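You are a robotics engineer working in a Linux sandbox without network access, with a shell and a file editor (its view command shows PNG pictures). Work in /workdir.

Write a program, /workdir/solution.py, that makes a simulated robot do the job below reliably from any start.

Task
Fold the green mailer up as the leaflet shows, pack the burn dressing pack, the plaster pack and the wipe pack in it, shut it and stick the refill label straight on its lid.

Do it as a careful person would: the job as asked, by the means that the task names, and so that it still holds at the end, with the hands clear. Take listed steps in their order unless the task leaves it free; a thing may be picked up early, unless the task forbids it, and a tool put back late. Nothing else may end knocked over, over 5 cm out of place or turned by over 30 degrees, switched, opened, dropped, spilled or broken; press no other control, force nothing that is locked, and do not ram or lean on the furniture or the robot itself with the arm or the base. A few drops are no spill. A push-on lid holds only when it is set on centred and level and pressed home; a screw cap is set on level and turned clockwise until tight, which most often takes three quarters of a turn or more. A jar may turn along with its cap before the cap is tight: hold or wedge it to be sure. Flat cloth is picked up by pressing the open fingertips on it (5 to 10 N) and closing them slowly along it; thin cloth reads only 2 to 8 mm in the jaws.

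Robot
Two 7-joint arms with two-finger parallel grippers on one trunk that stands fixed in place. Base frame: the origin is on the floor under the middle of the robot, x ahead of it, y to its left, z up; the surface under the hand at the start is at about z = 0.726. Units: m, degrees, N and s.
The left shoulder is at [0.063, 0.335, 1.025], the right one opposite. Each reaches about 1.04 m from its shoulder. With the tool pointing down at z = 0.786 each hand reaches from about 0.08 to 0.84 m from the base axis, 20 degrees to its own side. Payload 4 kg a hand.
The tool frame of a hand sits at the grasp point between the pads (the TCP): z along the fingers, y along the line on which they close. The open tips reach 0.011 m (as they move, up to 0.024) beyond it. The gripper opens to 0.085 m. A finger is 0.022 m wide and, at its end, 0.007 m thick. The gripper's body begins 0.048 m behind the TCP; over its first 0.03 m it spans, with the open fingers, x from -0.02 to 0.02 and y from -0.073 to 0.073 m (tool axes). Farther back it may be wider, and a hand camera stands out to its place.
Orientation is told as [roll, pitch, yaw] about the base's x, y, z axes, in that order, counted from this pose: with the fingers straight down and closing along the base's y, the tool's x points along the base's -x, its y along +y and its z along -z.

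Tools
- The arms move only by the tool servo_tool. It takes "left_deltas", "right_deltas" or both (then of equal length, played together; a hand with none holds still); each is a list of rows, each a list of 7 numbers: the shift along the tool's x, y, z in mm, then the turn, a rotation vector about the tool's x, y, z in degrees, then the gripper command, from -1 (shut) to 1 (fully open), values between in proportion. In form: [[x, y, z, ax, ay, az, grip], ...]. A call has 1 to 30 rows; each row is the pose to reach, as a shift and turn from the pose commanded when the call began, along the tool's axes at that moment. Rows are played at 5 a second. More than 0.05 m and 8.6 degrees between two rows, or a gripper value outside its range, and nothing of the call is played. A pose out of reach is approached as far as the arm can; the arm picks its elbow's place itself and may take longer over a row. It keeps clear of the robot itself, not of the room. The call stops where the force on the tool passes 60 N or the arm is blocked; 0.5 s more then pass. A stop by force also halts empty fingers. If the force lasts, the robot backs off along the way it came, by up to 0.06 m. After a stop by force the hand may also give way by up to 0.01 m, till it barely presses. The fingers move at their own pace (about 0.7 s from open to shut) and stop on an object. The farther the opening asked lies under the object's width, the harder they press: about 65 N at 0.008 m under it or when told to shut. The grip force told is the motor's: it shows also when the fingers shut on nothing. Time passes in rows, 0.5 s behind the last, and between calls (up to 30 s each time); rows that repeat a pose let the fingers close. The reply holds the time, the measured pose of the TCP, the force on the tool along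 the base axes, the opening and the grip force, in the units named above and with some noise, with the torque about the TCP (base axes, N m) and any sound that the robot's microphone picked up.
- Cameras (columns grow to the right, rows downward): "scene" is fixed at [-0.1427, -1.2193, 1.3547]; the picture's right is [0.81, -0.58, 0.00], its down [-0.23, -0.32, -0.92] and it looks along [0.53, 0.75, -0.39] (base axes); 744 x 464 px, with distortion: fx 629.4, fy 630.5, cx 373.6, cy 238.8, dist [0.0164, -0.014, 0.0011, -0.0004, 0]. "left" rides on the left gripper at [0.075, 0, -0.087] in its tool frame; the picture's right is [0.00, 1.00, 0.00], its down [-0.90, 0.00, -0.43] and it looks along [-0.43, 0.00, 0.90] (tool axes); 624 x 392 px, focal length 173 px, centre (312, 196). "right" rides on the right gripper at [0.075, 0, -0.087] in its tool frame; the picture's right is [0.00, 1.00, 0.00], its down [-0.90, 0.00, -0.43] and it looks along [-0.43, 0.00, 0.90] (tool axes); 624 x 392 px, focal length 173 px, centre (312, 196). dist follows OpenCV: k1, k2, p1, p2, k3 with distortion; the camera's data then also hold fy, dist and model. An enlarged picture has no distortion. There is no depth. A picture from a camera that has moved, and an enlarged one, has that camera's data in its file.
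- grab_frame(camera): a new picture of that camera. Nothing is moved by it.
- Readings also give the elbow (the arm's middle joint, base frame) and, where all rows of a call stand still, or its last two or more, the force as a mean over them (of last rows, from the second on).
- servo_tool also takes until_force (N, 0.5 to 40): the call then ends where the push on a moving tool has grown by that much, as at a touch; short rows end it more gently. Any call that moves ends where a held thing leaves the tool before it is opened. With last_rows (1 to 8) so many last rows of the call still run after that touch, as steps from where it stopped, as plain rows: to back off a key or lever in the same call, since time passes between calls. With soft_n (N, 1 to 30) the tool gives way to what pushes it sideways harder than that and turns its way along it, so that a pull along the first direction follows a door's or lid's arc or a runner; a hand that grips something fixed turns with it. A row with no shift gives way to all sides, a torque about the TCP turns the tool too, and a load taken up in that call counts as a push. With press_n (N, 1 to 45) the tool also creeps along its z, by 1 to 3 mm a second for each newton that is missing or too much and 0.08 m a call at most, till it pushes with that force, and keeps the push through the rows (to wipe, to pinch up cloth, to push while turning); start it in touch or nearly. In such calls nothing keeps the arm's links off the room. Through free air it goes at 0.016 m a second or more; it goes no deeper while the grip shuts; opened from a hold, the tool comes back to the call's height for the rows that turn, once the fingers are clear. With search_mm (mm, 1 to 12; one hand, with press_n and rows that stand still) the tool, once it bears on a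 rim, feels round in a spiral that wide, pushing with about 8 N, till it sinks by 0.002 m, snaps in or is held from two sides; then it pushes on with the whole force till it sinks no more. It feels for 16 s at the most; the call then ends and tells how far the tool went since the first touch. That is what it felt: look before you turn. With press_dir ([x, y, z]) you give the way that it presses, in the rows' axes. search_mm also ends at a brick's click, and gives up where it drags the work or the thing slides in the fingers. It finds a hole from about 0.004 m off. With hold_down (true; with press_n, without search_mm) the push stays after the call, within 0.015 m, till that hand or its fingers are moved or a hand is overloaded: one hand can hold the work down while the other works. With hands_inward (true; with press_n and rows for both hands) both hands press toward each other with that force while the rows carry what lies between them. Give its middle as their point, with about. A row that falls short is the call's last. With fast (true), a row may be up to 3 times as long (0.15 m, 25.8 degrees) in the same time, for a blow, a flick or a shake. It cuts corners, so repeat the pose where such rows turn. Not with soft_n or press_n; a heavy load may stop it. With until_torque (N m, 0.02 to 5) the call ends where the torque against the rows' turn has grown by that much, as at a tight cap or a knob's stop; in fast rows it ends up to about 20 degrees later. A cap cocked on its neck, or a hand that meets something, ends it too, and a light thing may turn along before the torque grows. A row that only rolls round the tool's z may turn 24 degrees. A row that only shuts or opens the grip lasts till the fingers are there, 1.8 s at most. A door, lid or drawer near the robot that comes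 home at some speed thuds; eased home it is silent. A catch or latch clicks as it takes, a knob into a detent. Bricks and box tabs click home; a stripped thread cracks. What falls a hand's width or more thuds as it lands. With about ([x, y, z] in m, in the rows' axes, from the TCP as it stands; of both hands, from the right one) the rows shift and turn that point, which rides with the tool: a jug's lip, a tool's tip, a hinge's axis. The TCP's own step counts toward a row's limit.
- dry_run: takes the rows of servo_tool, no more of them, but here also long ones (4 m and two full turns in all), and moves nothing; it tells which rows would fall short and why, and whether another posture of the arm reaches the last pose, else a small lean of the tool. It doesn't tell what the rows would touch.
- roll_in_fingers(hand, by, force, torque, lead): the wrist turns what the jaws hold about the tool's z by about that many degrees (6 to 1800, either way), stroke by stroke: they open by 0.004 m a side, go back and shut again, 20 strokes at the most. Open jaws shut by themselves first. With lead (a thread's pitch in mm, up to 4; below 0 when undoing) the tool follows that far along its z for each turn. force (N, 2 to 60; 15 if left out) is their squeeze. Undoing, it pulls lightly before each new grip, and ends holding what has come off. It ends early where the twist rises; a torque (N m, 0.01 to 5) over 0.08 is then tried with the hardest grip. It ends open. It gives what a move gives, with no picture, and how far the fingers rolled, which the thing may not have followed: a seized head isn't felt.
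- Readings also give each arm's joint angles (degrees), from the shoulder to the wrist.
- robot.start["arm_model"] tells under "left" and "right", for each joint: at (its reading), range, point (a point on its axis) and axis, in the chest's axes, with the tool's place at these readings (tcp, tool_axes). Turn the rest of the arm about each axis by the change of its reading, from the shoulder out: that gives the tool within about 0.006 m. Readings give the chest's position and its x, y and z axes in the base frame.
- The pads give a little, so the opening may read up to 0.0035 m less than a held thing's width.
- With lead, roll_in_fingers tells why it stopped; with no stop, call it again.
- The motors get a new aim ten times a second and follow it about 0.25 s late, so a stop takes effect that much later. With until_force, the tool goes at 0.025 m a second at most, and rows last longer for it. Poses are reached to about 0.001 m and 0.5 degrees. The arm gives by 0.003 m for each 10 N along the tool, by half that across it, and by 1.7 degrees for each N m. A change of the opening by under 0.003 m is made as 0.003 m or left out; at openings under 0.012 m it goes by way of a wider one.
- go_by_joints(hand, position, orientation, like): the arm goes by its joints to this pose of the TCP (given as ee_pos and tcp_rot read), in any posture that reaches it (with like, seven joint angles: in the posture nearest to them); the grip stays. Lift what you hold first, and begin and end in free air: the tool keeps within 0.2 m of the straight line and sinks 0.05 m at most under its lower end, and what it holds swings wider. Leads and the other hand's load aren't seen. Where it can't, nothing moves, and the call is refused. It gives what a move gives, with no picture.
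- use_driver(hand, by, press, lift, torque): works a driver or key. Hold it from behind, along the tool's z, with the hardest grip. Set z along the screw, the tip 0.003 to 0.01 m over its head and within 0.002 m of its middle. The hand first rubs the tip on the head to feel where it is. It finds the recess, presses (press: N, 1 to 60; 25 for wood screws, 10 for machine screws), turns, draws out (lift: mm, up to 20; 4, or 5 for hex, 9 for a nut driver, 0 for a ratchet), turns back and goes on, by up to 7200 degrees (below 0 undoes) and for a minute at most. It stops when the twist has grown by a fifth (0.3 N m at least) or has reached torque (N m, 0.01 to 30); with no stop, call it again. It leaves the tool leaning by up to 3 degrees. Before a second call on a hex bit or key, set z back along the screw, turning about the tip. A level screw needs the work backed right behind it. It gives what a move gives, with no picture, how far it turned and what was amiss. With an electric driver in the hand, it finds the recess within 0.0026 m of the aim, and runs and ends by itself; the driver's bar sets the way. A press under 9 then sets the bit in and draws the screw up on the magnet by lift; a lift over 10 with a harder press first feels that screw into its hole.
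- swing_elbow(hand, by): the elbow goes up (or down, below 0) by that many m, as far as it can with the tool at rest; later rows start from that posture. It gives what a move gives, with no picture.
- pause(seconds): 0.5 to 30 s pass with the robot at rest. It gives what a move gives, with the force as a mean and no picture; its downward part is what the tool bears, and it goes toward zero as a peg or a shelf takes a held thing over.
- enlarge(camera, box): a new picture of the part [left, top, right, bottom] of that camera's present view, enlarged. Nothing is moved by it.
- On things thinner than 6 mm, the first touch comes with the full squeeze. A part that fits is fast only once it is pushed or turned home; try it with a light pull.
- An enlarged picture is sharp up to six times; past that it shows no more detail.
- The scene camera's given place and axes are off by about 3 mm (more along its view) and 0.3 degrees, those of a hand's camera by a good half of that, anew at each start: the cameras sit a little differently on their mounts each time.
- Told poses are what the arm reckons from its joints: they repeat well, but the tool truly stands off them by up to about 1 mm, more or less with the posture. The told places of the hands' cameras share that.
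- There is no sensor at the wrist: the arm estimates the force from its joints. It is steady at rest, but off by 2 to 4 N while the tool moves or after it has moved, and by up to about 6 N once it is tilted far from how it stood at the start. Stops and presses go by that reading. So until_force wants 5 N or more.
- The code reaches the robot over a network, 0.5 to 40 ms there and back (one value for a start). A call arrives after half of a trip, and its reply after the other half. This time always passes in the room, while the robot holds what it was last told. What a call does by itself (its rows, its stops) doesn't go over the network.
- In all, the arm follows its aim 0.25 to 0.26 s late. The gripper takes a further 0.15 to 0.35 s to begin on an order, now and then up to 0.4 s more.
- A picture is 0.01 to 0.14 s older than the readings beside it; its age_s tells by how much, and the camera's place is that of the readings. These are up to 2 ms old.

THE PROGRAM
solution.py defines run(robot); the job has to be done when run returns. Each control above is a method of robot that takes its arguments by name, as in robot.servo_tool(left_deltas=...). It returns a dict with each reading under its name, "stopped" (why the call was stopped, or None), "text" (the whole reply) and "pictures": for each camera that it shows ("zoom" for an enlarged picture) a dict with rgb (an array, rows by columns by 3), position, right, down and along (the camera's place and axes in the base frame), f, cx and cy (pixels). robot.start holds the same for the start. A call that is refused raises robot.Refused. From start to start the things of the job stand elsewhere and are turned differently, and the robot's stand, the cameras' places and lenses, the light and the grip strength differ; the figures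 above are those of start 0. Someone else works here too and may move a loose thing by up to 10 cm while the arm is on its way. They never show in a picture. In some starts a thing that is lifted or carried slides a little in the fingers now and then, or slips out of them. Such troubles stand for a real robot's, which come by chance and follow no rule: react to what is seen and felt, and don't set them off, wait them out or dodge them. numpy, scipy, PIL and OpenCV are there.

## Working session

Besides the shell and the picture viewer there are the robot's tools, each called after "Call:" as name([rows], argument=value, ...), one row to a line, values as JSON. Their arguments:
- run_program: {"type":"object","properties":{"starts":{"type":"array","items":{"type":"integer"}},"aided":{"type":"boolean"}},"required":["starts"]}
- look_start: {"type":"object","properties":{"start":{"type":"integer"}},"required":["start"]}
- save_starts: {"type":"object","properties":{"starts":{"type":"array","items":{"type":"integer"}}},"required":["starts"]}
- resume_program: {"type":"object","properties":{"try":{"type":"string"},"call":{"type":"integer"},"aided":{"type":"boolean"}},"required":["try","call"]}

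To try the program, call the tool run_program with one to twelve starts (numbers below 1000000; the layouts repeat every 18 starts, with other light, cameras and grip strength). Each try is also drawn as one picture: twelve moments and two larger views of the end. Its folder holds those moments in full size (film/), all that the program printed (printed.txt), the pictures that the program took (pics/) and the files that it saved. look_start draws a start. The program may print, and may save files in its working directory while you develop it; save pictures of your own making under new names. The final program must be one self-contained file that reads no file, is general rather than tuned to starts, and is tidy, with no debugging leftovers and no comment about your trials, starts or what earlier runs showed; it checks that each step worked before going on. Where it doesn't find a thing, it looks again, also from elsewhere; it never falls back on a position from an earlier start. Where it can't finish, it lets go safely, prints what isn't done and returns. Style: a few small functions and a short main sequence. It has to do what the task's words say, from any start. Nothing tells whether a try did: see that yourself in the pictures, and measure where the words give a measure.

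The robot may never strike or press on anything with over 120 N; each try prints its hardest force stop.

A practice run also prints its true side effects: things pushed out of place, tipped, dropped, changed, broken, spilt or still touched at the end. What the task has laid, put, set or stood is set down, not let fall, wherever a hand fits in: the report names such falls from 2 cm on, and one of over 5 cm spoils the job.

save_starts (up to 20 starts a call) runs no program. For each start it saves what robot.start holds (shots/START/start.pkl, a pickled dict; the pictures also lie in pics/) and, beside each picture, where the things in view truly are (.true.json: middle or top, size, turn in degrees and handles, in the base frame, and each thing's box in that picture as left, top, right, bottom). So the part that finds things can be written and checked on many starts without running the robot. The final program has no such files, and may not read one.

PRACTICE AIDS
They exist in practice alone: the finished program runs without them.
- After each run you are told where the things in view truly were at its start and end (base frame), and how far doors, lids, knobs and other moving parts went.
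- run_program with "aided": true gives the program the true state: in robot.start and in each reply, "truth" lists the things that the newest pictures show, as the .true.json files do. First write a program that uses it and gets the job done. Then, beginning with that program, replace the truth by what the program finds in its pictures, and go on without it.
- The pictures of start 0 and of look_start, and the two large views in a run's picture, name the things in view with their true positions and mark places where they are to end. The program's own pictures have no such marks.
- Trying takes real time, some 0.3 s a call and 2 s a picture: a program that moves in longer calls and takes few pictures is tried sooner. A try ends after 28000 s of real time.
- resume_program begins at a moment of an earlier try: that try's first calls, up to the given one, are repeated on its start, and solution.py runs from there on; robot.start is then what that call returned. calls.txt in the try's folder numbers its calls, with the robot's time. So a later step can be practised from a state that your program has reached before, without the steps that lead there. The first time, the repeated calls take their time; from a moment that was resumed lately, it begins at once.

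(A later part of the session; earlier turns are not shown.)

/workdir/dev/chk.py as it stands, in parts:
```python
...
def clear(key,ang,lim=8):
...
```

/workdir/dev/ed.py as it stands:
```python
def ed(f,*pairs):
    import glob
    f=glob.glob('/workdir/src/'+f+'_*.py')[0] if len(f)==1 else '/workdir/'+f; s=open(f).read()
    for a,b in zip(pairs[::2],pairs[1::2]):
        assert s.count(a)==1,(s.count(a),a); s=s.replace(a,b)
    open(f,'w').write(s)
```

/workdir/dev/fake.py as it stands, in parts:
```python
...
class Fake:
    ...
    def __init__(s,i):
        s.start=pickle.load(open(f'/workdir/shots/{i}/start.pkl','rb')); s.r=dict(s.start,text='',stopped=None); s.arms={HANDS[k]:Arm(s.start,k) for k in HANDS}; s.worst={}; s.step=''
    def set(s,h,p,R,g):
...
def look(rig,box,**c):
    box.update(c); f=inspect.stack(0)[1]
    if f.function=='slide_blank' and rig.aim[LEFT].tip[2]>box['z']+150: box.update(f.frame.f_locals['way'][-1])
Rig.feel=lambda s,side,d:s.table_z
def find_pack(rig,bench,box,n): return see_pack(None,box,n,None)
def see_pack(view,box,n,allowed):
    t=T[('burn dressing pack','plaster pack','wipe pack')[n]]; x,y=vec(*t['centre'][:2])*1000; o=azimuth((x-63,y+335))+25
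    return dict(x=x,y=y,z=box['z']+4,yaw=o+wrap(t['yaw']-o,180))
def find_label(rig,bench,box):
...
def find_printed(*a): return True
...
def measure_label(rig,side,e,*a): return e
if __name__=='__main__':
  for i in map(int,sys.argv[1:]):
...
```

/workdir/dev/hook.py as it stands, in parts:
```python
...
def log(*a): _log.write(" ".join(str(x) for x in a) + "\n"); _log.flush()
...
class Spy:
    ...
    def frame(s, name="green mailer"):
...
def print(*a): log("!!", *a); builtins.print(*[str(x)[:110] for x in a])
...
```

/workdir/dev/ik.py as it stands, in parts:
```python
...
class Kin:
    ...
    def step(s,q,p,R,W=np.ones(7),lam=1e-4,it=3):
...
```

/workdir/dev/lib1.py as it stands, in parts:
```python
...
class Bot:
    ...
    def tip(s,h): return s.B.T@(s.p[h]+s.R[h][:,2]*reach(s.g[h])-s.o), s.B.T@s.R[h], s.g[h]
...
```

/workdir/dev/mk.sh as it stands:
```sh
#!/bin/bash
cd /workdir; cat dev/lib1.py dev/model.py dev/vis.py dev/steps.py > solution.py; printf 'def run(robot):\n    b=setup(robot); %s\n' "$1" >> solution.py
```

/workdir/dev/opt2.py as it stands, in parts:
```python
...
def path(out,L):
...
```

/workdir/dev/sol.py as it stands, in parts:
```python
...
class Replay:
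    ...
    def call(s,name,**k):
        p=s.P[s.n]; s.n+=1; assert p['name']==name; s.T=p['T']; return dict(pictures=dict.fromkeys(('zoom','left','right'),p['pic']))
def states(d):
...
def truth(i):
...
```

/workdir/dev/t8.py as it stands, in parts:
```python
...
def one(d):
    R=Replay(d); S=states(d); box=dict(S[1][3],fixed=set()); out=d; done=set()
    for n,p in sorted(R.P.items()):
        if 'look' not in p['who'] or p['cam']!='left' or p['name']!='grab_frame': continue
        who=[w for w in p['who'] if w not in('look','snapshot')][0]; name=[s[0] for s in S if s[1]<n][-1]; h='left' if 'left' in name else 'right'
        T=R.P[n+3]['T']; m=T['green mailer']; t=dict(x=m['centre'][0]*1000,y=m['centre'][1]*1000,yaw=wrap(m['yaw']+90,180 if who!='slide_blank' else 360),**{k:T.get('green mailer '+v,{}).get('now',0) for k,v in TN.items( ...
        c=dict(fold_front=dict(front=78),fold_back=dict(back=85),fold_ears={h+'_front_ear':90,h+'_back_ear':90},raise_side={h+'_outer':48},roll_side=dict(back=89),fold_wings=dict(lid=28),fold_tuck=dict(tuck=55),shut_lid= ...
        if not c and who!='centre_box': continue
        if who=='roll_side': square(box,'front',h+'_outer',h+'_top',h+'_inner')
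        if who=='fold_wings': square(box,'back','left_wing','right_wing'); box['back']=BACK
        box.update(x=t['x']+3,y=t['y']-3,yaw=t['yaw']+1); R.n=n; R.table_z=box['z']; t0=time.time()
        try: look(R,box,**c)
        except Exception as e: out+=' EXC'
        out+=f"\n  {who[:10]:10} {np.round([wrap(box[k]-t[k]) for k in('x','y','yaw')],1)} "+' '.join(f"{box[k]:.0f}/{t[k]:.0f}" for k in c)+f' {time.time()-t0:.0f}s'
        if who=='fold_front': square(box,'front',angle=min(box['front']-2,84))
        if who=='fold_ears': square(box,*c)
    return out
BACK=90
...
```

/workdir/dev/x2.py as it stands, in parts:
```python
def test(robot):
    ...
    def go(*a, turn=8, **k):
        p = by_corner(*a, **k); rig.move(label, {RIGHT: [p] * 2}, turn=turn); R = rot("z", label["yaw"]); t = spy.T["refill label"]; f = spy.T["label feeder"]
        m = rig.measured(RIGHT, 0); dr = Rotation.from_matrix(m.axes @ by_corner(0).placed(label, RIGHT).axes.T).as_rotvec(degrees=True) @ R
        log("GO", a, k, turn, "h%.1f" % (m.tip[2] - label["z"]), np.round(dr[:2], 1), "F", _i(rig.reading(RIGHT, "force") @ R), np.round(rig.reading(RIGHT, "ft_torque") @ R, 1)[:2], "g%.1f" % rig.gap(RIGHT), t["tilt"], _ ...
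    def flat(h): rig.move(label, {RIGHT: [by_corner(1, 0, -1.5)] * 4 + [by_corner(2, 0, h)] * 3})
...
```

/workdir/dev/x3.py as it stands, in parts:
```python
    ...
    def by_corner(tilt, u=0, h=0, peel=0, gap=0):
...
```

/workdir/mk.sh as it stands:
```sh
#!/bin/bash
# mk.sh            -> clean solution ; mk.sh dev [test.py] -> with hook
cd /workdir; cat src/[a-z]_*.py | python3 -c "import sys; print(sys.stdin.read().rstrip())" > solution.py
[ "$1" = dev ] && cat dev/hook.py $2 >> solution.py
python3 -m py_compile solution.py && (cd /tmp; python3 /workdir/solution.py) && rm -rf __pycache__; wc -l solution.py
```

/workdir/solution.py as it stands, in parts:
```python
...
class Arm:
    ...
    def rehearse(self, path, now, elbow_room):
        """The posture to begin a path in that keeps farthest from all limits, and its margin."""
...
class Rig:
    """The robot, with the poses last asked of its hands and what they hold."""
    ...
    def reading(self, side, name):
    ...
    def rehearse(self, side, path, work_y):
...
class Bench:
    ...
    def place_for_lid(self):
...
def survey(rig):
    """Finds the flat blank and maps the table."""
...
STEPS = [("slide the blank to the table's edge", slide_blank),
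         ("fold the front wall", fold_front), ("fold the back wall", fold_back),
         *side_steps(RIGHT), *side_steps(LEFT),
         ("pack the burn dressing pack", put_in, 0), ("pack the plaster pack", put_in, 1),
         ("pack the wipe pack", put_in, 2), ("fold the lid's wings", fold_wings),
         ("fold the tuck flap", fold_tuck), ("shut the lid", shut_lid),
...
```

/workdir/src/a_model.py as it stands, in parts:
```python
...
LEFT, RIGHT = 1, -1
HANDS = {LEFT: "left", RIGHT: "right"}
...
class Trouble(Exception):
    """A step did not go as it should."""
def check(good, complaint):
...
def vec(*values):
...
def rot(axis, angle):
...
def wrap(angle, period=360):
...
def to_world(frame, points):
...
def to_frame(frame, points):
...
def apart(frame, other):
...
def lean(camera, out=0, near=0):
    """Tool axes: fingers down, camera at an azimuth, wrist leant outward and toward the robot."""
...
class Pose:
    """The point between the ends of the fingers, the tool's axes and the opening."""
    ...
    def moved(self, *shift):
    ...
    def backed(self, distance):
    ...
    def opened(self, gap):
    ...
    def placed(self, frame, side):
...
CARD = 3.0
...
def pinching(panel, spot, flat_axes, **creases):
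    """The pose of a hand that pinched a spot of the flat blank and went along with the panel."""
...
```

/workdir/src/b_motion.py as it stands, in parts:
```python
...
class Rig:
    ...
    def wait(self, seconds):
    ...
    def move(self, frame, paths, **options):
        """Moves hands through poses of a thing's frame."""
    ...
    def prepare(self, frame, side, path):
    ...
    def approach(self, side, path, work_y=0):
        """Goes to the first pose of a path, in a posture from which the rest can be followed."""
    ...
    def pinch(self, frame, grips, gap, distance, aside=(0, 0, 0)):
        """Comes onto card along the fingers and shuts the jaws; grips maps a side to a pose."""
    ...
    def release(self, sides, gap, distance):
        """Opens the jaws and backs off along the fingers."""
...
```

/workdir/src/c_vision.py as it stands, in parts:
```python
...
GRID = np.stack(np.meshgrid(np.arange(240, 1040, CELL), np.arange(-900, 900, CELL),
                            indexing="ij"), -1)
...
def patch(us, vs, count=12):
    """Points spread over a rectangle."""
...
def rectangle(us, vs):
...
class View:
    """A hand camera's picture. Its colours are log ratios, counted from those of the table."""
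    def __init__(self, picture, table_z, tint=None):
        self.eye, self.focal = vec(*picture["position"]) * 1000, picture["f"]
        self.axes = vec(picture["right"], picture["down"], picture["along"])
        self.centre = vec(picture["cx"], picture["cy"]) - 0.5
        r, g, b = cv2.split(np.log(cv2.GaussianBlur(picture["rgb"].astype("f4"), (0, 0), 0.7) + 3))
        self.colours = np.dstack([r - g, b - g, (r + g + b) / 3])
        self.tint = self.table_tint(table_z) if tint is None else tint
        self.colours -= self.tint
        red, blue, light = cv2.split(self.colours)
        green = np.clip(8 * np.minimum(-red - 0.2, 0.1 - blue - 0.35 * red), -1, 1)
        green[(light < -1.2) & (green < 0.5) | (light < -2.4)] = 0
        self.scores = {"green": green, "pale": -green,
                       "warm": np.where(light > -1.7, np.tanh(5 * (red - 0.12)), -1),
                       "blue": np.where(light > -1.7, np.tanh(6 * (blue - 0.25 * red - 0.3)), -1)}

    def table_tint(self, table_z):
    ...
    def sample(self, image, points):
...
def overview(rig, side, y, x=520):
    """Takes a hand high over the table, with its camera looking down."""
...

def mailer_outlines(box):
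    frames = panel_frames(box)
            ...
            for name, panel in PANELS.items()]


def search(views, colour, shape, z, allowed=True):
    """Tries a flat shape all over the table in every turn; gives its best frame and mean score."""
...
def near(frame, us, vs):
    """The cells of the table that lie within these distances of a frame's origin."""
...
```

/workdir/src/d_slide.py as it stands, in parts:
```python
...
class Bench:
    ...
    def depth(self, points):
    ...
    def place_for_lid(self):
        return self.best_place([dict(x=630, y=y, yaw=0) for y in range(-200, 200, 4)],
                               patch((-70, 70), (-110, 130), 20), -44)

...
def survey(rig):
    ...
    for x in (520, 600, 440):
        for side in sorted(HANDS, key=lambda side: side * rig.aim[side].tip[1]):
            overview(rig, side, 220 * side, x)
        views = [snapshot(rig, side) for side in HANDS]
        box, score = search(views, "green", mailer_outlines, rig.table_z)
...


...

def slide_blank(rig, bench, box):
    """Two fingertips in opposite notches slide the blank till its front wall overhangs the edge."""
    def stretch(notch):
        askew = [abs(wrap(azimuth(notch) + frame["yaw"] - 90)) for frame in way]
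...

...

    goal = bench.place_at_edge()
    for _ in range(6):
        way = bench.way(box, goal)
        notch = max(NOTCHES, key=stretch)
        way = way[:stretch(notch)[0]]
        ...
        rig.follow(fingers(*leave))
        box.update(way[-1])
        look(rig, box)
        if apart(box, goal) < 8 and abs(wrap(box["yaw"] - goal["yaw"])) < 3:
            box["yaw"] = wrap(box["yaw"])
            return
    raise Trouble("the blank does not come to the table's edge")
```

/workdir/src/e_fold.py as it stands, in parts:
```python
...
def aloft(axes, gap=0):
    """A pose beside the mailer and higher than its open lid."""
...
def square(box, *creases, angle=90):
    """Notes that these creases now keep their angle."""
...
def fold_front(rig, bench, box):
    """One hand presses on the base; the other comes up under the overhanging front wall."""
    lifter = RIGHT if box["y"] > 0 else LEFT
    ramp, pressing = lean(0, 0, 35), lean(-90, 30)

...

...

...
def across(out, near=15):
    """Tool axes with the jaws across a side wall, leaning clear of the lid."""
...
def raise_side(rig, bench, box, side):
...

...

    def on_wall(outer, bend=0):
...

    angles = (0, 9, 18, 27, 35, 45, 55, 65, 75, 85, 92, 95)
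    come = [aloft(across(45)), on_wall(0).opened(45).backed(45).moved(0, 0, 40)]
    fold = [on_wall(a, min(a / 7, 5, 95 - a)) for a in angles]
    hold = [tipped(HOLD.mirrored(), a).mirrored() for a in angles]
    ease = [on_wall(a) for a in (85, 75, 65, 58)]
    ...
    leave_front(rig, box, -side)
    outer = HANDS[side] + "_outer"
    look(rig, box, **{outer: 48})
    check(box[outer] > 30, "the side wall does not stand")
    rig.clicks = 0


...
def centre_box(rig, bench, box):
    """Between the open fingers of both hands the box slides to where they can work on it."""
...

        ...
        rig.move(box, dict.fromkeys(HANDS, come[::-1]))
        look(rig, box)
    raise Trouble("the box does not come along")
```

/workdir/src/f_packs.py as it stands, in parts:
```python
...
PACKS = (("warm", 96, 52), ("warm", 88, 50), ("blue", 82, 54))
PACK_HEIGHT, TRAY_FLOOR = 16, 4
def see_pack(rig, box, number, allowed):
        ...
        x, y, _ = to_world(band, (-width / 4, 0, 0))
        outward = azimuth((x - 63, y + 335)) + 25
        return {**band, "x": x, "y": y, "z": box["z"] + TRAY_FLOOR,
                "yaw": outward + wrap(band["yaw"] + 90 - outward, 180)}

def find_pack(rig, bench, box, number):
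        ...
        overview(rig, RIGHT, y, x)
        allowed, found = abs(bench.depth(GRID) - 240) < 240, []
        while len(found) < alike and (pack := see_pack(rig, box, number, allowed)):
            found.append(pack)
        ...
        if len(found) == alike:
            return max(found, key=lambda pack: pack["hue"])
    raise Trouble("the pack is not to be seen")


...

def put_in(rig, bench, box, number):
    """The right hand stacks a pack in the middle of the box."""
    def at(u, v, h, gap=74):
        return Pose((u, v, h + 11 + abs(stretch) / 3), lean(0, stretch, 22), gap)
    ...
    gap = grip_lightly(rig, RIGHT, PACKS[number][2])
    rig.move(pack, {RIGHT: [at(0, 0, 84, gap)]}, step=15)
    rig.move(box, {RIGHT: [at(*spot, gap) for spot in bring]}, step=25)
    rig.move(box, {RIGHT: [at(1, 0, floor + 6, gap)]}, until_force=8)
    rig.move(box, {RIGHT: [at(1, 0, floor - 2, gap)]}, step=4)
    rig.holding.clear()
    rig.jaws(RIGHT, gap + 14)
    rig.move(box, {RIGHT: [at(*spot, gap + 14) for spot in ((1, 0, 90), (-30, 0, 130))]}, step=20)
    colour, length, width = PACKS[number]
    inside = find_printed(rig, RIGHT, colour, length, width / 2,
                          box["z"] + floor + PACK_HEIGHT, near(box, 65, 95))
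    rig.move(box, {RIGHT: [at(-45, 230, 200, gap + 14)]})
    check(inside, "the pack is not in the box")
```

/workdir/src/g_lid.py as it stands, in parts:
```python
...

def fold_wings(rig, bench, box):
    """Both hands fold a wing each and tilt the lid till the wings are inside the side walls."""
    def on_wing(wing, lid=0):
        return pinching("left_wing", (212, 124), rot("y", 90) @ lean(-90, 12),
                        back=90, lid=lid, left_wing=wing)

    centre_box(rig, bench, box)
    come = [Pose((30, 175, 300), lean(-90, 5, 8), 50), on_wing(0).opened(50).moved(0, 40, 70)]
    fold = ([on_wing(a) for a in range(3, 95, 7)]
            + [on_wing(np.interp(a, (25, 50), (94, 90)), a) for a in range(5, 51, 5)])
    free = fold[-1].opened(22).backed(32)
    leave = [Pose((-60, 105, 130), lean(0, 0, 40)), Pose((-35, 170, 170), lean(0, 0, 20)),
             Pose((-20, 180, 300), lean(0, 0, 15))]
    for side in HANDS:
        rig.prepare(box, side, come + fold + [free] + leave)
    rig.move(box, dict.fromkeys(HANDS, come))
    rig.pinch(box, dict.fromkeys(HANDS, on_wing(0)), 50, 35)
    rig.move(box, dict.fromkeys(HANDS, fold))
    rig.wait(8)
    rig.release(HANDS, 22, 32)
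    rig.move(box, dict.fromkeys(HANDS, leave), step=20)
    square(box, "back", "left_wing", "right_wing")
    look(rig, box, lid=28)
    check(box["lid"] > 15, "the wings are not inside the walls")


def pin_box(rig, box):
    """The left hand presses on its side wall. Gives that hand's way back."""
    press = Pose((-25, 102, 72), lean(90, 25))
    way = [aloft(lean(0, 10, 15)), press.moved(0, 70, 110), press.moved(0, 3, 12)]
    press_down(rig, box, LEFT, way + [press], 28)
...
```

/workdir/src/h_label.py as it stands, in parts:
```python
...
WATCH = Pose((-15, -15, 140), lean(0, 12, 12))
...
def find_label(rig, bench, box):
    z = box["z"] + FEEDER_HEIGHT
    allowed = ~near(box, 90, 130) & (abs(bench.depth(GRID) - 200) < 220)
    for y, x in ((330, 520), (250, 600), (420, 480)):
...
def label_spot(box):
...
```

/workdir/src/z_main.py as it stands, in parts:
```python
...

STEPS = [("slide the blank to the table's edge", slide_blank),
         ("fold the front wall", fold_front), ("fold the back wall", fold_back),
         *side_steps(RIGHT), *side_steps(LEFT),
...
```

```bash
cd /workdir/dev && cat > t6.py <<'E'
from sol import *
def one(i):
    st=pickle.load(open(f'/workdir/shots/{i}/start.pkl','rb')); T=truth(i); z=T['green mailer']['foot_top_z'][0]*1000
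    v=View(st['pictures']['right'],z); o=f'{i:2} '; allowed=(GRID[...,0]>460)&(GRID[...,0]<860)&(GRID[...,1]>-640)&(GRID[...,1]<300)
    for n,(c,l,w) in zip(('burn dressing pack','plaster pack','wipe pack'),PACKS):
        t=T[n]; f=dict(x=t['centre'][0]*1000,y=t['centre'][1]*1000,z=z+20,yaw=t['yaw']+90); allowed&=~near(f,36,60)
        s=to_world(f,patch((2,w/2-2),(-l/2+4,l/2-4),30))
        o+=f" {np.nanmean(v.sample(v.colours,s),(0,1))[:2].round(2)}{np.nanmean(v.sample(v.scores[c],s)):.2f}"
    band=lambda f:[to_world(f,rectangle((-12,12),(-45,45)))]
    for c in('warm','blue'):
        f,s=search([v],c,band,z+20,allowed); o+=f" | {s:.2f}@{f['x']:.0f},{f['y']:.0f}"
    return o
if __name__=='__main__':
    import multiprocessing as mp
    print(*mp.Pool(2).map(one,range(38)),sep='\n')
E
python3 t6.py 2>/dev/null
```

```text
 0  [0.51 0.22]0.80 [ 0.21 -0.08]0.35 [-0.47  0.4 ]0.77 | -0.11@1036,896 | -0.11@1036,896
 1  [0.59 0.26]0.92 [ 0.29 -0.06]0.64 [-0.27  0.33]0.48 | -0.11@1036,896 | -0.11@1036,896
 2  [ 0.49 -0.02]0.85 [ 0.13 -0.05]0.05 [-0.35  0.54]0.89 | -0.11@1036,896 | -0.11@1036,896
 3  [0.44 0.11]0.74 [ 0.33 -0.33]0.66 [-0.25  0.54]0.81 | -0.11@1036,896 | -0.11@1036,896
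 4  [0.45 0.22]0.84 [0.22 0.02]0.41 [-0.49  0.44]0.86 | -0.11@1036,896 | -0.11@1036,896
 5  [ 0.69 -0.15]0.92 [ 0.32 -0.45]0.70 [-0.4   0.67]0.94 | -0.11@1036,896 | -0.11@1036,896
 6  [0.49 0.04]0.89 [0.19 0.  ]0.31 [-0.23  0.66]0.97 | -0.11@1036,896 | -0.11@1036,896
 7  [ 0.53 -0.14]0.85 [ 0.25 -0.3 ]0.52 [-0.04  0.08]-0.85 | -0.11@1036,896 | -0.11@1036,896
 8  [0.69 0.04]0.94 [ 0.35 -0.33]0.76 [-0.45  0.63]0.96 | -0.11@1036,896 | -0.11@1036,896
 9  [0.31 0.07]0.58 [ 0.21 -0.11]0.35 [-0.39  0.48]0.82 | -0.11@1036,896 | -0.11@1036,896
10  [0.42 0.07]0.78 [ 0.27 -0.19]0.54 [-0.31  0.41]0.66 | -0.11@1036,896 | -0.11@1036,896
11  [0.63 0.17]0.91 [ 0.31 -0.13]0.64 [-0.2  0.3]0.18 | -0.11@1036,896 | -0.11@1036,896
12  [0.28 0.  ]0.09 [ 0.32 -0.36]0.71 [-0.63  0.7 ]0.95 | -0.11@1036,896 | -0.11@1036,896
13  [0.46 0.13]0.82 [ 0.25 -0.05]0.49 [-0.29  0.41]0.63 | -0.11@1036,896 | -0.11@1036,896
14  [-0.06  0.09]-1.00 [ 0.16 -0.07]-0.06 [-0.07  0.09]-1.00 | -0.11@1036,896 | -0.11@1036,896
15  [ 0.65 -0.06]0.93 [ 0.31 -0.28]0.66 [-0.16  0.3 ]-0.18 | -0.11@1036,896 | -0.11@1036,896
16  [0.51 0.06]0.81 [ 0.23 -0.15]0.44 [-0.24  0.28]-0.05 | -0.11@1036,896 | -0.11@1036,896
17  [0.62 0.14]0.52 [-0.11  0.1 ]-1.00 [-0.63  0.55]0.96 | -0.11@1036,896 | -0.11@1036,896
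18  [0.63 0.25]0.91 [ 0.41 -0.15]0.78 [-0.39  0.47]0.83 | -0.11@1036,896 | -0.11@1036,896
19  [0.72 0.12]0.97 [ 0.36 -0.21]0.77 [-0.32  0.43]0.70 | -0.11@1036,896 | -0.11@1036,896
20  [0.78 0.02]0.96 [ 0.27 -0.19]0.53 [-0.62  0.67]0.98 | -0.11@1036,896 | -0.11@1036,896
21  [0.5  0.05]0.77 [ 0.26 -0.19]0.51 [-0.38  0.52]0.78 | -0.11@1036,896 | -0.11@1036,896
22  [0.5 0.1]0.87 [ 0.17 -0.03]0.18 [-0.47  0.51]0.92 | -0.11@1036,896 | -0.11@1036,896
23  [ 0.67 -0.21]0.92 [ 0.3  -0.53]0.66 [-0.33  0.54]0.90 | -0.11@1036,896 | -0.11@1036,896
24  [0.49 0.21]0.89 [ 0.32 -0.04]0.68 [-0.5   0.59]0.95 | -0.11@1036,896 | -0.11@1036,896
25  [0.65 0.18]0.96 [ 0.37 -0.11]0.81 [-0.1   0.26]-0.18 | -0.11@1036,896 | -0.11@1036,896
26  [ 0.65 -0.09]0.91 [ 0.33 -0.45]0.65 [-0.22  0.62]0.90 | -0.11@1036,896 | -0.11@1036,896
27  [ 0.54 -0.08]0.79 [ 0.19 -0.22]0.28 [-0.44  0.61]0.85 | -0.11@1036,896 | -0.11@1036,896
28  [0.45 0.11]0.81 [ 0.3  -0.14]0.62 [-0.18  0.44]0.70 | -0.11@1036,896 | -0.11@1036,896
29  [ 0.32 -0.05]0.65 [ 0.22 -0.31]0.38 [-0.3   0.46]0.78 | -0.11@1036,896 | -0.11@1036,896
30  [0.61 0.22]0.86 [ 0.31 -0.07]0.66 [-0.57  0.51]0.88 | -0.11@1036,896 | -0.11@1036,896
31  [ 0.6  -0.17]0.91 [ 0.28 -0.44]0.60 [-0.32  0.56]0.89 | -0.11@1036,896 | -0.11@1036,896
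32  [ 0.71 -0.11]0.94 [ 0.3  -0.49]0.62 [-0.53  0.68]0.97 | -0.11@1036,896 | -0.11@1036,896
33  [0.81 0.21]0.94 [ 0.39 -0.16]0.76 [-0.61  0.54]0.90 | -0.11@1036,896 | -0.11@1036,896
34  [ 0.66 -0.14]0.94 [ 0.29 -0.36]0.63 [-0.43  0.63]0.94 | -0.11@1036,896 | -0.11@1036,896
35  [ 0.53 -0.08]0.68 [-0.14  0.08]-1.00 [-0.38  0.6 ]0.95 | -0.11@1036,896 | -0.11@1036,896
36  [ 0.71 -0.05]0.96 [ 0.34 -0.37]0.75 [-0.51  0.63]0.98 | -0.11@1036,896 | -0.11@1036,896
37  [ 0.57 -0.  ]0.85 [ 0.26 -0.26]0.50 [-0.16  0.28]0.08 | -0.11@1036,896 | -0.11@1036,896
```

```bash
cd /workdir && python3 - <<'E'
import sys; sys.path.insert(0,'dev')
from ed import ed
ed('c','''                       "warm": np.where(light > -1.7, np.tanh(5 * (red - 0.12)), -1),
                       "blue": np.where(light > -1.7, np.tanh(6 * (blue - 0.25 * red - 0.3)), -1)}
''','''                       "warm": np.where(light > -1.7, np.tanh(8 * (red - 0.08)), -1),
                       "blue": np.where(light > -1.7, np.tanh(7 * (blue - red.clip(-0.18) - 0.36)), -1)}
''')
ed('dev/t6.py','''o+=f" {np.nanmean(v.sample(v.colours,s),(0,1))[:2].round(2)}{np''','''o+=f" {np''',"sep='\\n'","sep=' ;'",'''o+=f" | {s:.2f}@{f['x']:.0f},{f['y']:.0f}"''','''o+=f" | {s:.2f}@{f['x']:.0f},{f['y']:.0f}"*int(s>-.1)''')
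E
cd dev; python3 t6.py 2>/dev/null
```

```text
 0  0.90 0.60 0.86 ; 1  0.98 0.88 0.75 ; 2  0.96 0.31 0.95 ; 3  0.89 0.86 0.85 ; 4  0.94 0.70 0.92 | 0.27@656,260 ; 5  0.98 0.90 0.97 | -0.00@520,284 ; 6  0.97 0.63 0.98 ; 7  0.93 0.79 -0.93 | -0.10@752,-72 ; 8  0.98 0.93 0.99 ; 9  0.79 0.64 0.89 ;10  0.92 0.78 0.83 ;11  0.97 0.85 0.34 ;12  0.09 0.91 0.97 ;13  0.94 0.73 0.78 ;14  -1.00 0.02 -1.00 | 0.06@812,-556 ;15  0.99 0.87 -0.24 ;16  0.91 0.72 0.00 | 0.05@664,268 ;17  0.54 -1.00 0.98 ;18  0.98 0.93 0.92 ;19  1.00 0.94 0.84 ;20  0.99 0.75 0.99 | 0.11@700,252 ;21  0.90 0.74 0.87 ;22  0.96 0.44 0.96 ;23  0.97 0.88 0.96 ;24  0.98 0.89 0.98 ;25  0.99 0.97 -0.24 ;26  0.98 0.84 0.92 ;27  0.88 0.52 0.89 | 0.15@584,284 ;28  0.94 0.84 0.82 ;29  0.85 0.64 0.89 ;30  0.95 0.87 0.94 ;31  0.97 0.84 0.94 ;32  0.98 0.82 0.99 ;33  0.99 0.91 0.95 ;34  0.99 0.87 0.97 ;35  0.72 -1.00 0.98 ;36  0.99 0.94 0.99 | -0.10@660,252 ;37  0.95 0.72 0.32
```

```bash
cd /workdir && python3 - <<'E'
import sys; sys.path.insert(0,'dev')
from ed import ed
s=open('src/g_lid.py').read(); a=s.index('def fold_wings'); b=s.index('def pin_box')
open('src/g_lid.py','w').write('\n'+s[:a].lstrip('\n').join(['\n',''])+'''def fold_wings(rig, bench, box):
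    """Both hands fold a wing each and tilt the lid till the wings are inside the side walls."""
    def on_wing(wing, lid):
        return pinching("left_wing", (212, 124), rot("y", 90) @ lean(-90, 12),
                        back=90, lid=lid, left_wing=wing)

    centre_box(rig, bench, box)
    square(box, "back")
    lid, come, fold = box.setdefault("lid", 0), {}, {}
    tilt = [on_wing(np.interp(a, (25, 50), (94, 90)), a) for a in np.linspace(lid, 50, 11)[1:]]
    leave = [Pose((-60, 105, 130), lean(0, 0, 40)), Pose((-35, 170, 170), lean(0, 0, 20)),
             Pose((-20, 180, 300), lean(0, 0, 15))]
    for side, hand in HANDS.items():
        fold[side] = [on_wing(a, lid) for a in np.linspace(box.setdefault(hand + "_wing", 0), 94, 14)]
        come[side] = [Pose((30, 175, 300), lean(-90, 5, 8), 50),
                      fold[side][0].opened(50).moved(0, 40, 70)]
        rig.prepare(box, side, come[side] + fold[side] + tilt + [tilt[-1].backed(32)] + leave)
    rig.move(box, come)
    rig.pinch(box, {side: fold[side][0] for side in HANDS}, 50, 35)
    rig.move(box, {side: fold[side] + tilt for side in HANDS})
    rig.wait(8)
    rig.release(HANDS, 22, 32)
    rig.move(box, dict.fromkeys(HANDS, leave), step=20)
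    look(rig, box, lid=25, left_wing=82, right_wing=82)
    check(box["lid"] > 15 and min(box["left_wing"], box["right_wing"]) > 65,
          "the wings are not inside the walls")
    square(box, "left_wing", "right_wing", angle=85)


'''+s[b:])
ed('e','''    angles = (0, 9, 18, 27, 35, 45, 55, 65, 75, 85, 92, 95)
    come = [aloft(across(45)), on_wall(0).opened(45).backed(45).moved(0, 0, 40)]
    fold = [on_wall(a, min(a / 7, 5, 95 - a)) for a in angles]
''','''    crease, rig.clicks = HANDS[side] + "_outer", 0
    angles = np.maximum((0, 9, 18, 27, 35, 45, 55, 65, 75, 85, 92, 95), box.setdefault(crease, 0))
    fold = [on_wall(a, min(a / 7, 5, 95 - a)) for a in angles]
    come = [aloft(across(45)), fold[0].opened(45).backed(45).moved(0, 0, 40)]
''','''    outer = HANDS[side] + "_outer"
    look(rig, box, **{outer: 48})
    check(box[outer] > 30, "the side wall does not stand")
    rig.clicks = 0
''','''    look(rig, box, **{crease: 48})
    check(box[crease] > 30, "the side wall does not stand")
''','''    lifter = RIGHT if box["y"] > 0 else LEFT
''','''    slide_blank(rig, bench, box)
    lifter = RIGHT if box["y"] > 0 else LEFT
''')
ed('d','''    for _ in range(6):
        way = bench.way(box, goal)
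''','''    for _ in range(8):
        box["yaw"] = wrap(box["yaw"])
        if "felt" in box and apart(box, goal) < 8 and abs(box["yaw"] - goal["yaw"]) < 3:
            return
        way = bench.way(box, goal)
''','''        box.update(way[-1])
        look(rig, box)
        if apart(box, goal) < 8 and abs(wrap(box["yaw"] - goal["yaw"])) < 3:
            box["yaw"] = wrap(box["yaw"])
            return
''','''        box.update(way[-1], felt=True)
        look(rig, box)
''','''        for side in sorted(HANDS, key=lambda side: side * rig.aim[side].tip[1]):
            overview(rig, side, 220 * side, x)
''','''        stand_back(rig, 0, x)
''','patch((-70, 70), (-110, 130), 20), -44)','patch((-70, 70), (-150, 130), 20), -44)')
ed('c','''def mailer_outlines(box):''','''def stand_back(rig, y, x=520):
    for side in sorted(HANDS, key=lambda side: side * (rig.aim[side].tip[1] - y)):
        overview(rig, side, y + 220 * side, x)


def mailer_outlines(box):''')
ed('z','''STEPS = [("slide the blank to the table's edge", slide_blank),
         ("fold the front wall", fold_front),''','''STEPS = [("fold the front wall", fold_front),''','''                look(rig, box)
''','''                stand_back(rig, box["y"])
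                look(rig, box)
''')
ed('f','''        allowed, found = abs(bench.depth(GRID) - 240) < 240, []
''','''        allowed, found = (abs(bench.depth(GRID) - 240) < 240) & (GRID[..., 1] < box["y"] + 100), []
''','''            return max(found, key=lambda pack: pack["hue"])
    raise Trouble("the pack is not to be seen")
''','''            return max(found, key=lambda pack: pack["hue"])
    return None
''','''def put_in(rig, bench, box, number):
    """The right hand stacks a pack in the middle of the box."""
''','''def stack(rig, box, pack, number):
    """The right hand takes a pack and stacks it in the middle of the box."""
''','''    centre_box(rig, bench, box)
    pack, floor = find_pack(rig, bench, box, number), CARD + PACK_HEIGHT * number
    aside = to_frame(pack, vec(63, -335, 0))[1]
''','''    floor, aside = CARD + PACK_HEIGHT * number, to_frame(pack, vec(63, -335, 0))[1]
''','''    rig.move(box, {RIGHT: [at(*spot, gap + 14) for spot in ((1, 0, 90), (-30, 0, 130))]}, step=20)
    colour, length, width = PACKS[number]
    inside = find_printed(rig, RIGHT, colour, length, width / 2,
                          box["z"] + floor + PACK_HEIGHT, near(box, 65, 95))
    rig.move(box, {RIGHT: [at(-45, 230, 200, gap + 14)]})
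''','''    rig.move(box, {RIGHT: [at(1, 0, 90, gap + 14)]}, step=20)


def put_in(rig, bench, box, number):
    """Packs a pack that lies outside the box, and looks whether it is inside."""
    colour, length, width = PACKS[number]
    above, beside = (Pose(tip, lean(0, 0, 22), 66) for tip in ((-30, 0, 140), (-45, 230, 210)))
    centre_box(rig, bench, box)
    if pack := find_pack(rig, bench, box, number):
        stack(rig, box, pack, number)
    rig.move(box, {RIGHT: [above]})
    inside = find_printed(rig, RIGHT, colour, length, width / 2,
                          box["z"] + CARD + PACK_HEIGHT * (number + 1), near(box, 65, 95))
    rig.move(box, {RIGHT: [beside]})
''','''    rig.move(pack, {RIGHT: [at(0, 0, 84, gap)]}, step=15)
    rig.move(box, {RIGHT: [at(*spot, gap) for spot in bring]}, step=25)
''','''    rig.move(pack, {RIGHT: [at(0, 0, 84, gap)]}, step=15)
    rig.move(box, {RIGHT: [at(*bring[0], gap)]}, step=25)
    look(rig, box)
    rig.move(box, {RIGHT: [at(*spot, gap) for spot in bring]}, step=25)
''')
ed('h','allowed = ~near(box, 90, 130) & (abs(','allowed = (GRID[..., 1] > box["y"] + 130) & (abs(')
ed('dev/t8.py',"fold_wings=dict(lid=28)","fold_wings=dict(lid=25,left_wing=82,right_wing=82)","square(box,'back','left_wing','right_wing'); box['back']=BACK","square(box,'back')","        if who=='fold_ears': square","        if who=='fold_wings': square(box,'left_wing','right_wing',angle=85)\n        if who=='fold_ears': square")
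ed('dev/fake.py','''    if f.function=='slide_blank' and rig.aim[LEFT].tip[2]>box['z']+150: box.update(f.frame.f_locals['way'][-1])\n''','')
E
head -5 src/g_lid.py; ./mk.sh; cd dev; python3 t8.py | tr -s ' ' | grep -o "fold_wings [^s]*s"; time (python3 fake.py 0 1 2 3 4 5 6 7 8 > f1.txt & python3 fake.py 9 10 11 12 13 14 15 16 17 > f2.txt; wait); cat f1.txt f2.txt
```

```text
# ---------------------------------------------------------------- shutting the lid

def fold_wings(rig, bench, box):
1321 solution.py
fold_wings [-1. -0.7 0.4] 27/25 75/85 89/83 7s
fold_wings [-0.7 0.4 -0.1] 24/23 83/84 78/84 7s
fold_wings [-3.2 -2.3 0.4] 26/25 82/85 77/84 7s
fold_wings [ 0.4 -1.1 0.8] 24/22 81/82 87/84 8s
fold_wings [-4.9 1. -0.8] 24/23 83/83 70/82 8s
0 [(501, -125), (536, -125), (541, -120), (520, -212), (630, -44)] 492.0 lay_label/r:-7,q7,w527,l[1265]
1 [(521, 7), (556, 7), (600, 0), (600, -32), (630, -44)] 648.0 
2 [(520, -80), (555, -80), (583, -72), (520, -168), (630, -44)] 516.0 
3 [(500, -23), (535, -23), (600, -16), (549, -112), (630, -44)] 572.0 
4 [(502, -117), (537, -117), (541, -120), (520, -212), (630, -44)] 518.4399999999987 
5 [(506, -19), (541, -19), (600, 0), (563, -96), (630, -44)] 596.0 put_in1/r:-5,q4,w728,l[1040]
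6 [(506, -2), (541, -2), (600, 0), (598, -52), (630, -44)] 605.9599999999991 
7 [(500, 2), (535, 2), (600, 0), (600, -32), (630, -44)] 644.0 
8 [(519, 102), (554, 102), (600, 0), (600, -20), (630, -44)] 632.0 lay_label/r:-77,q4,w364,l[1264]
9 [(496, -44), (531, -44), (600, -28), (537, -124), (630, -44)] 556.0 
10 [(509, -53), (544, -53), (589, -64), (520, -160), (630, -44)] 548.0 
11 [(514, 0), (549, 0), (600, 0), (570, -88), (630, -44)] 596.0 
12 [(530, 1), (565, 1), (600, 0), (600, -28), (630, -44)] 688.0 
13 [(501, 81), (536, 81), (586, 68), (600, -4), (630, -8)] 692.0 
14 [(489, 182), (524, 182), (576, 80), (600, 0), (630, 24)] 768.0 
15 [(500, -1), (535, -1), (600, 0), (600, -48), (630, -44)] 652.0 
16 [(480, -4), (515, -4), (600, -8), (556, -104), (630, -44)] 556.0 
17 [(492, -41), (527, -41), (600, -24), (541, -120), (630, -44)] 564.0 
real	0m56.003s
user	1m49.024s
sys	0m0.937s
```

```bash
cd /workdir && sed -i '1d' src/g_lid.py && sed -i 's/box\["right_wing"\]) > 65/box["right_wing"]) > 60/' src/g_lid.py; sed -n '1040p;1264,1265p' solution.py; ./mk.sh; cat > dev/t5.py <<'E'
import sys; sys.path.insert(0,'/workdir/dev')
import fake as F
from fake import *
_a=F.Rig.approach
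def ap(s,side,path,y=0):
    now=s.reading(side,'joint angles'); q,m=s.rehearse(side,path,y)
    if r.step==sys.argv[1] and side==RIGHT and len(path)>1: print('  ',q.round().astype(int),round(m),end='')
    _a(s,side,path,y)
F.Rig.approach=ap
for i in map(int,sys.argv[2:]):
    r=Fake(i); F.T=truth(i); rig=Rig(r); bench,box=survey(rig); F.box=box; box.update(bench.place_for_lid(),lid=28,tuck=55); print('\n',i,end='')
    if sys.argv[1]=='lay_label': print([round(v) for v in F.find_label(0,0,box).values()],end='')
    for name,step,*a in STEPS[8:]:
        r.step=step.__name__
        if r.step==sys.argv[1]: step(rig,bench,box,*a); print(r.worst[(r.step,'r')],end=''); r.worst.clear()
E
python3 dev/t5.py lay_label $(seq 0 17)
```

```text
        rig.move(pack, {RIGHT: [at(-20, 0, 80)]})
    rig.move(spot, {RIGHT: [free.backed(120).moved(0, 0, 120)], LEFT: [WATCH]})
    rig.move(box, {LEFT: [aloft(WATCH.axes)], RIGHT: [aloft(free.axes)]})
1320 solution.py

 0[563, 205, 797, -12]   [   5   64  -55  137 -167   80  -46] 7(-7, 'q7', 'w527', 'l[1264]')
 1[673, 366, 802, 21]   [ 10  63 -53 104  13 -50 126] 12(13, 'q4', 'w328', 'l[1248]')
 2[690, 258, 800, -21]   [ 21  53 -31 113  14 -66 105] 22(23, 'q6', 'w546', 'l[1264]')
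 3[587, 291, 806, 29]   [   2   55  -47  123 -154   57  -66] 11(12, 'q5', 'w362', 'l[1262]')
 4[577, 225, 799, -25]   [ 22  60 -50 131  -2 -90 128] 13(14, 'q4', 'w340', 'l[1232]')
 5[471, 314, 794, 13]   [ 23  67 -61 135  -2 -92 141] 10(10, 'q4', 'w318', 'l[1232]')
 6[540, 365, 802, -4]   [ 25  64 -56 118  -2 -76 135] 19(26, 'q4', 'w399', 'l[1248]')
 7[602, 397, 794, -19]   [ 26  71 -59 103   0 -67 140] 19(31, 'q2', 'w605', 'l[1219]')
 8[615, 386, 807, 7]   [ 22  59 -48 108   4 -61 124] 19(-77, 'q4', 'w364', 'l[1263]')
 9[522, 287, 811, 10]   [ 20  53 -47 134   3 -81 123] 10(11, 'q4', 'w322', 'l[1232]')
 10[614, 280, 800, -25]   [ 22  63 -53 119  -3 -80 132] 21(26, 'q4', 'w406', 'l[1232]')
 11[593, 350, 797, -21]   [ 24  69 -60 111  -1 -74 141] 21(33, 'q2', 'w555', 'l[1240]')
 12[638, 397, 795, -12]   [ 24  66 -51 101   5 -59 129] 21(34, 'q2', 'w623', 'l[1219]')
 13[463, 404, 802, 12]   [ 28  77 -74 120  -5 -87 157] 15(18, 'q4', 'w340', 'l[1263]')
 14[598, 521, 798, 20]   [ 27  80 -72  88  -3 -54 159] 12(14, 'q4', 'w323', 'l[1263]')
 15[631, 395, 808, -32]   [ 35  74 -64  91 -12 -77 151] 10(24, 'q7', 'w539', 'l[1232]')
 16[631, 305, 802, -4]   [ 21  53 -35 117  13 -67 109] 21(28, 'q4', 'w415', 'l[1232]')
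 17[599, 295, 804, 3]   [ 18  52 -39 123  11 -70 114] 19(22, 'q4', 'w381', 'l[1232]')
```

```bash
cd /workdir && python3 - <<'E'
import sys; sys.path.insert(0,'dev')
from ed import ed
ed('h','''    free = lay[-1].opened(12).moved(*(rot("y", 42) @ (0, 0, 6)))
    rig.move(aim, {RIGHT: [free] * 4 + [free.backed(45)]}, step=3)
    rig.move(spot, {RIGHT: [free.backed(120).moved(0, 0, 120)], LEFT: [WATCH]})
    rig.move(box, {LEFT: [aloft(WATCH.axes)], RIGHT: [aloft(free.axes)]})
''','''    rig.move(aim, {RIGHT: [free] * 4 + [free.backed(45)]}, step=3)
    rig.move(spot, {RIGHT: leave, LEFT: [WATCH, WATCH.moved(0, 250, 100)]})
''','''    rig.approach(RIGHT, [pose.placed(label, RIGHT) for pose in come + [by_corner(4)] + lift]
                 + [pose.placed(label_spot(box), RIGHT) for pose in lay])
''','''    free = lay[-1].opened(12).moved(*(rot("y", 42) @ (0, 0, 6)))
    leave = [free.backed(60).moved(0, 0, 60), free.backed(60).moved(30, 0, 180)]
    rig.approach(RIGHT, [pose.placed(label, RIGHT) for pose in come + [by_corner(4)] + lift]
                 + [pose.placed(label_spot(box), RIGHT) for pose in lay + leave])
''')
E
./mk.sh; python3 dev/t5.py lay_label 0 3 8 13 14 & python3 dev/t5.py put_in $(seq 0 17) > dev/f1.txt; wait; sed 's/\[[^]]*\]//g; s/, .l.)/)/g' dev/f1.txt
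```

```text
1320 solution.py

 0[563, 205, 797, -12]   [ 13  55 -41 138  15 -84 119] 7(7, 'q4', 'w302', 'l[1234]')
 3[587, 291, 806, 29]   [ 21  44 -17 123  31 -69  91] 11(11, 'q4', 'w323', 'l[1250]')
 8[615, 386, 807, 7]   [ 23  57 -45 109   5 -61 121] 18(22, 'q4', 'w375', 'l[1250]')
 13[463, 404, 802, 12]   [ 28  77 -74 120  -5 -87 157] 6(18, 'q4', 'w353', 'l[1250]')
 14[598, 521, 798, 20]   [ 27  80 -72  88  -3 -54 159] 9(16, 'q7', 'w556', 'l[1234]')
 0    22(34, 'q4', 'w424')    22(35, 'q4', 'w426')    22(30, 'q4', 'w401')
 1    18(34, 'q4', 'w425')    18(34, 'q4', 'w427')    18(32, 'q4', 'w411')
 2    16(33, 'q4', 'w424')    17(32, 'q4', 'w414')    16(34, 'q4', 'w427')
 3    17(19, 'q4', 'w338')    17(25, 'q4', 'w376')    16(17, 'q4', 'w330')
 4    22(34, 'q4', 'w422')    22(29, 'q4', 'w396')    22(35, 'q4', 'w427')
 5    22(34, 'q4', 'w426')    -13(-5, 'q4', 'w728')    22(33, 'q4', 'w421')
 6    17(34, 'q4', 'w427')    17(31, 'q4', 'w408')    18(34, 'q4', 'w427')
 7    22(34, 'q4', 'w426')    22(34, 'q4', 'w426')    22(34, 'q4', 'w426')
 8    22(35, 'q4', 'w425')    22(34, 'q4', 'w419')    22(36, 'q4', 'w429')
 9    17(33, 'q4', 'w420')    15(30, 'q4', 'w402')    19(30, 'q6', 'w643')
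 10    22(34, 'q4', 'w425')    22(35, 'q4', 'w427')    22(30, 'q4', 'w400')
 11    16(17, 'q4', 'w326')    18(18, 'q4', 'w337')    16(20, 'q4', 'w345')
 12    22(34, 'q4', 'w426')    22(35, 'q4', 'w426')    22(35, 'q4', 'w426')
 13    22(37, 'q4', 'w437')    22(37, 'q4', 'w437')    22(37, 'q4', 'w437')
 14    22(30, 'q6', 'w665')    22(38, 'q4', 'w443')    2(12, 'q4', 'w722')
 15    22(35, 'q4', 'w429')    22(35, 'q4', 'w428')    22(35, 'q4', 'w429')
 16    22(35, 'q4', 'w427')    22(35, 'q4', 'w427')    21(35, 'q4', 'w427')
 17    22(35, 'q4', 'w428')    22(35, 'q4', 'w428')    20(34, 'q4', 'w428')
```

```bash
cd /workdir && python3 - <<'E'
import sys; sys.path.insert(0,'dev')
from ed import ed
ed('f','y + 335)) + 25\n','y + 335)) + 25 * (box["y"] - y < 300)\n')
ed('dev/fake.py','y+335))+25','y+335))+25*(box["y"]-y<300)')
E
./mk.sh; python3 dev/fake.py 5 14; ./mk.sh dev; cat > dev/sum.sh <<'E'
#!/bin/bash
# sum.sh RUN : troubles and end state per start
for d in /workdir/runs/$(printf %03d $1)_*; do echo "${d##*_} grip $(grep -m1 -o 'g0.0/[0-9]*' $d/log.txt | cut -d/ -f2) $(grep -c . $d/calls.txt) calls $(grep LABEL $d/log.txt | tail -1 | tr -s ' ') $(grep -c crack $d/log.txt | sed 's/^0$//; s/^[1-9].*/CRACK/')"; grep -B3 '^!!\|Error' $d/log.txt | awk '/^[0-9]+ /{n=$1} /^!!|Error/{print "    ",n,substr($0,14,110)}'; done
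E
chmod +x dev/sum.sh
```

```text
1320 solution.py
5 [(506, -19), (541, -19), (600, 0), (563, -96), (630, -44)] 596.0 
14 [(489, 182), (524, 182), (576, 80), (600, 0), (630, 24)] 768.0 
1402 solution.py
```

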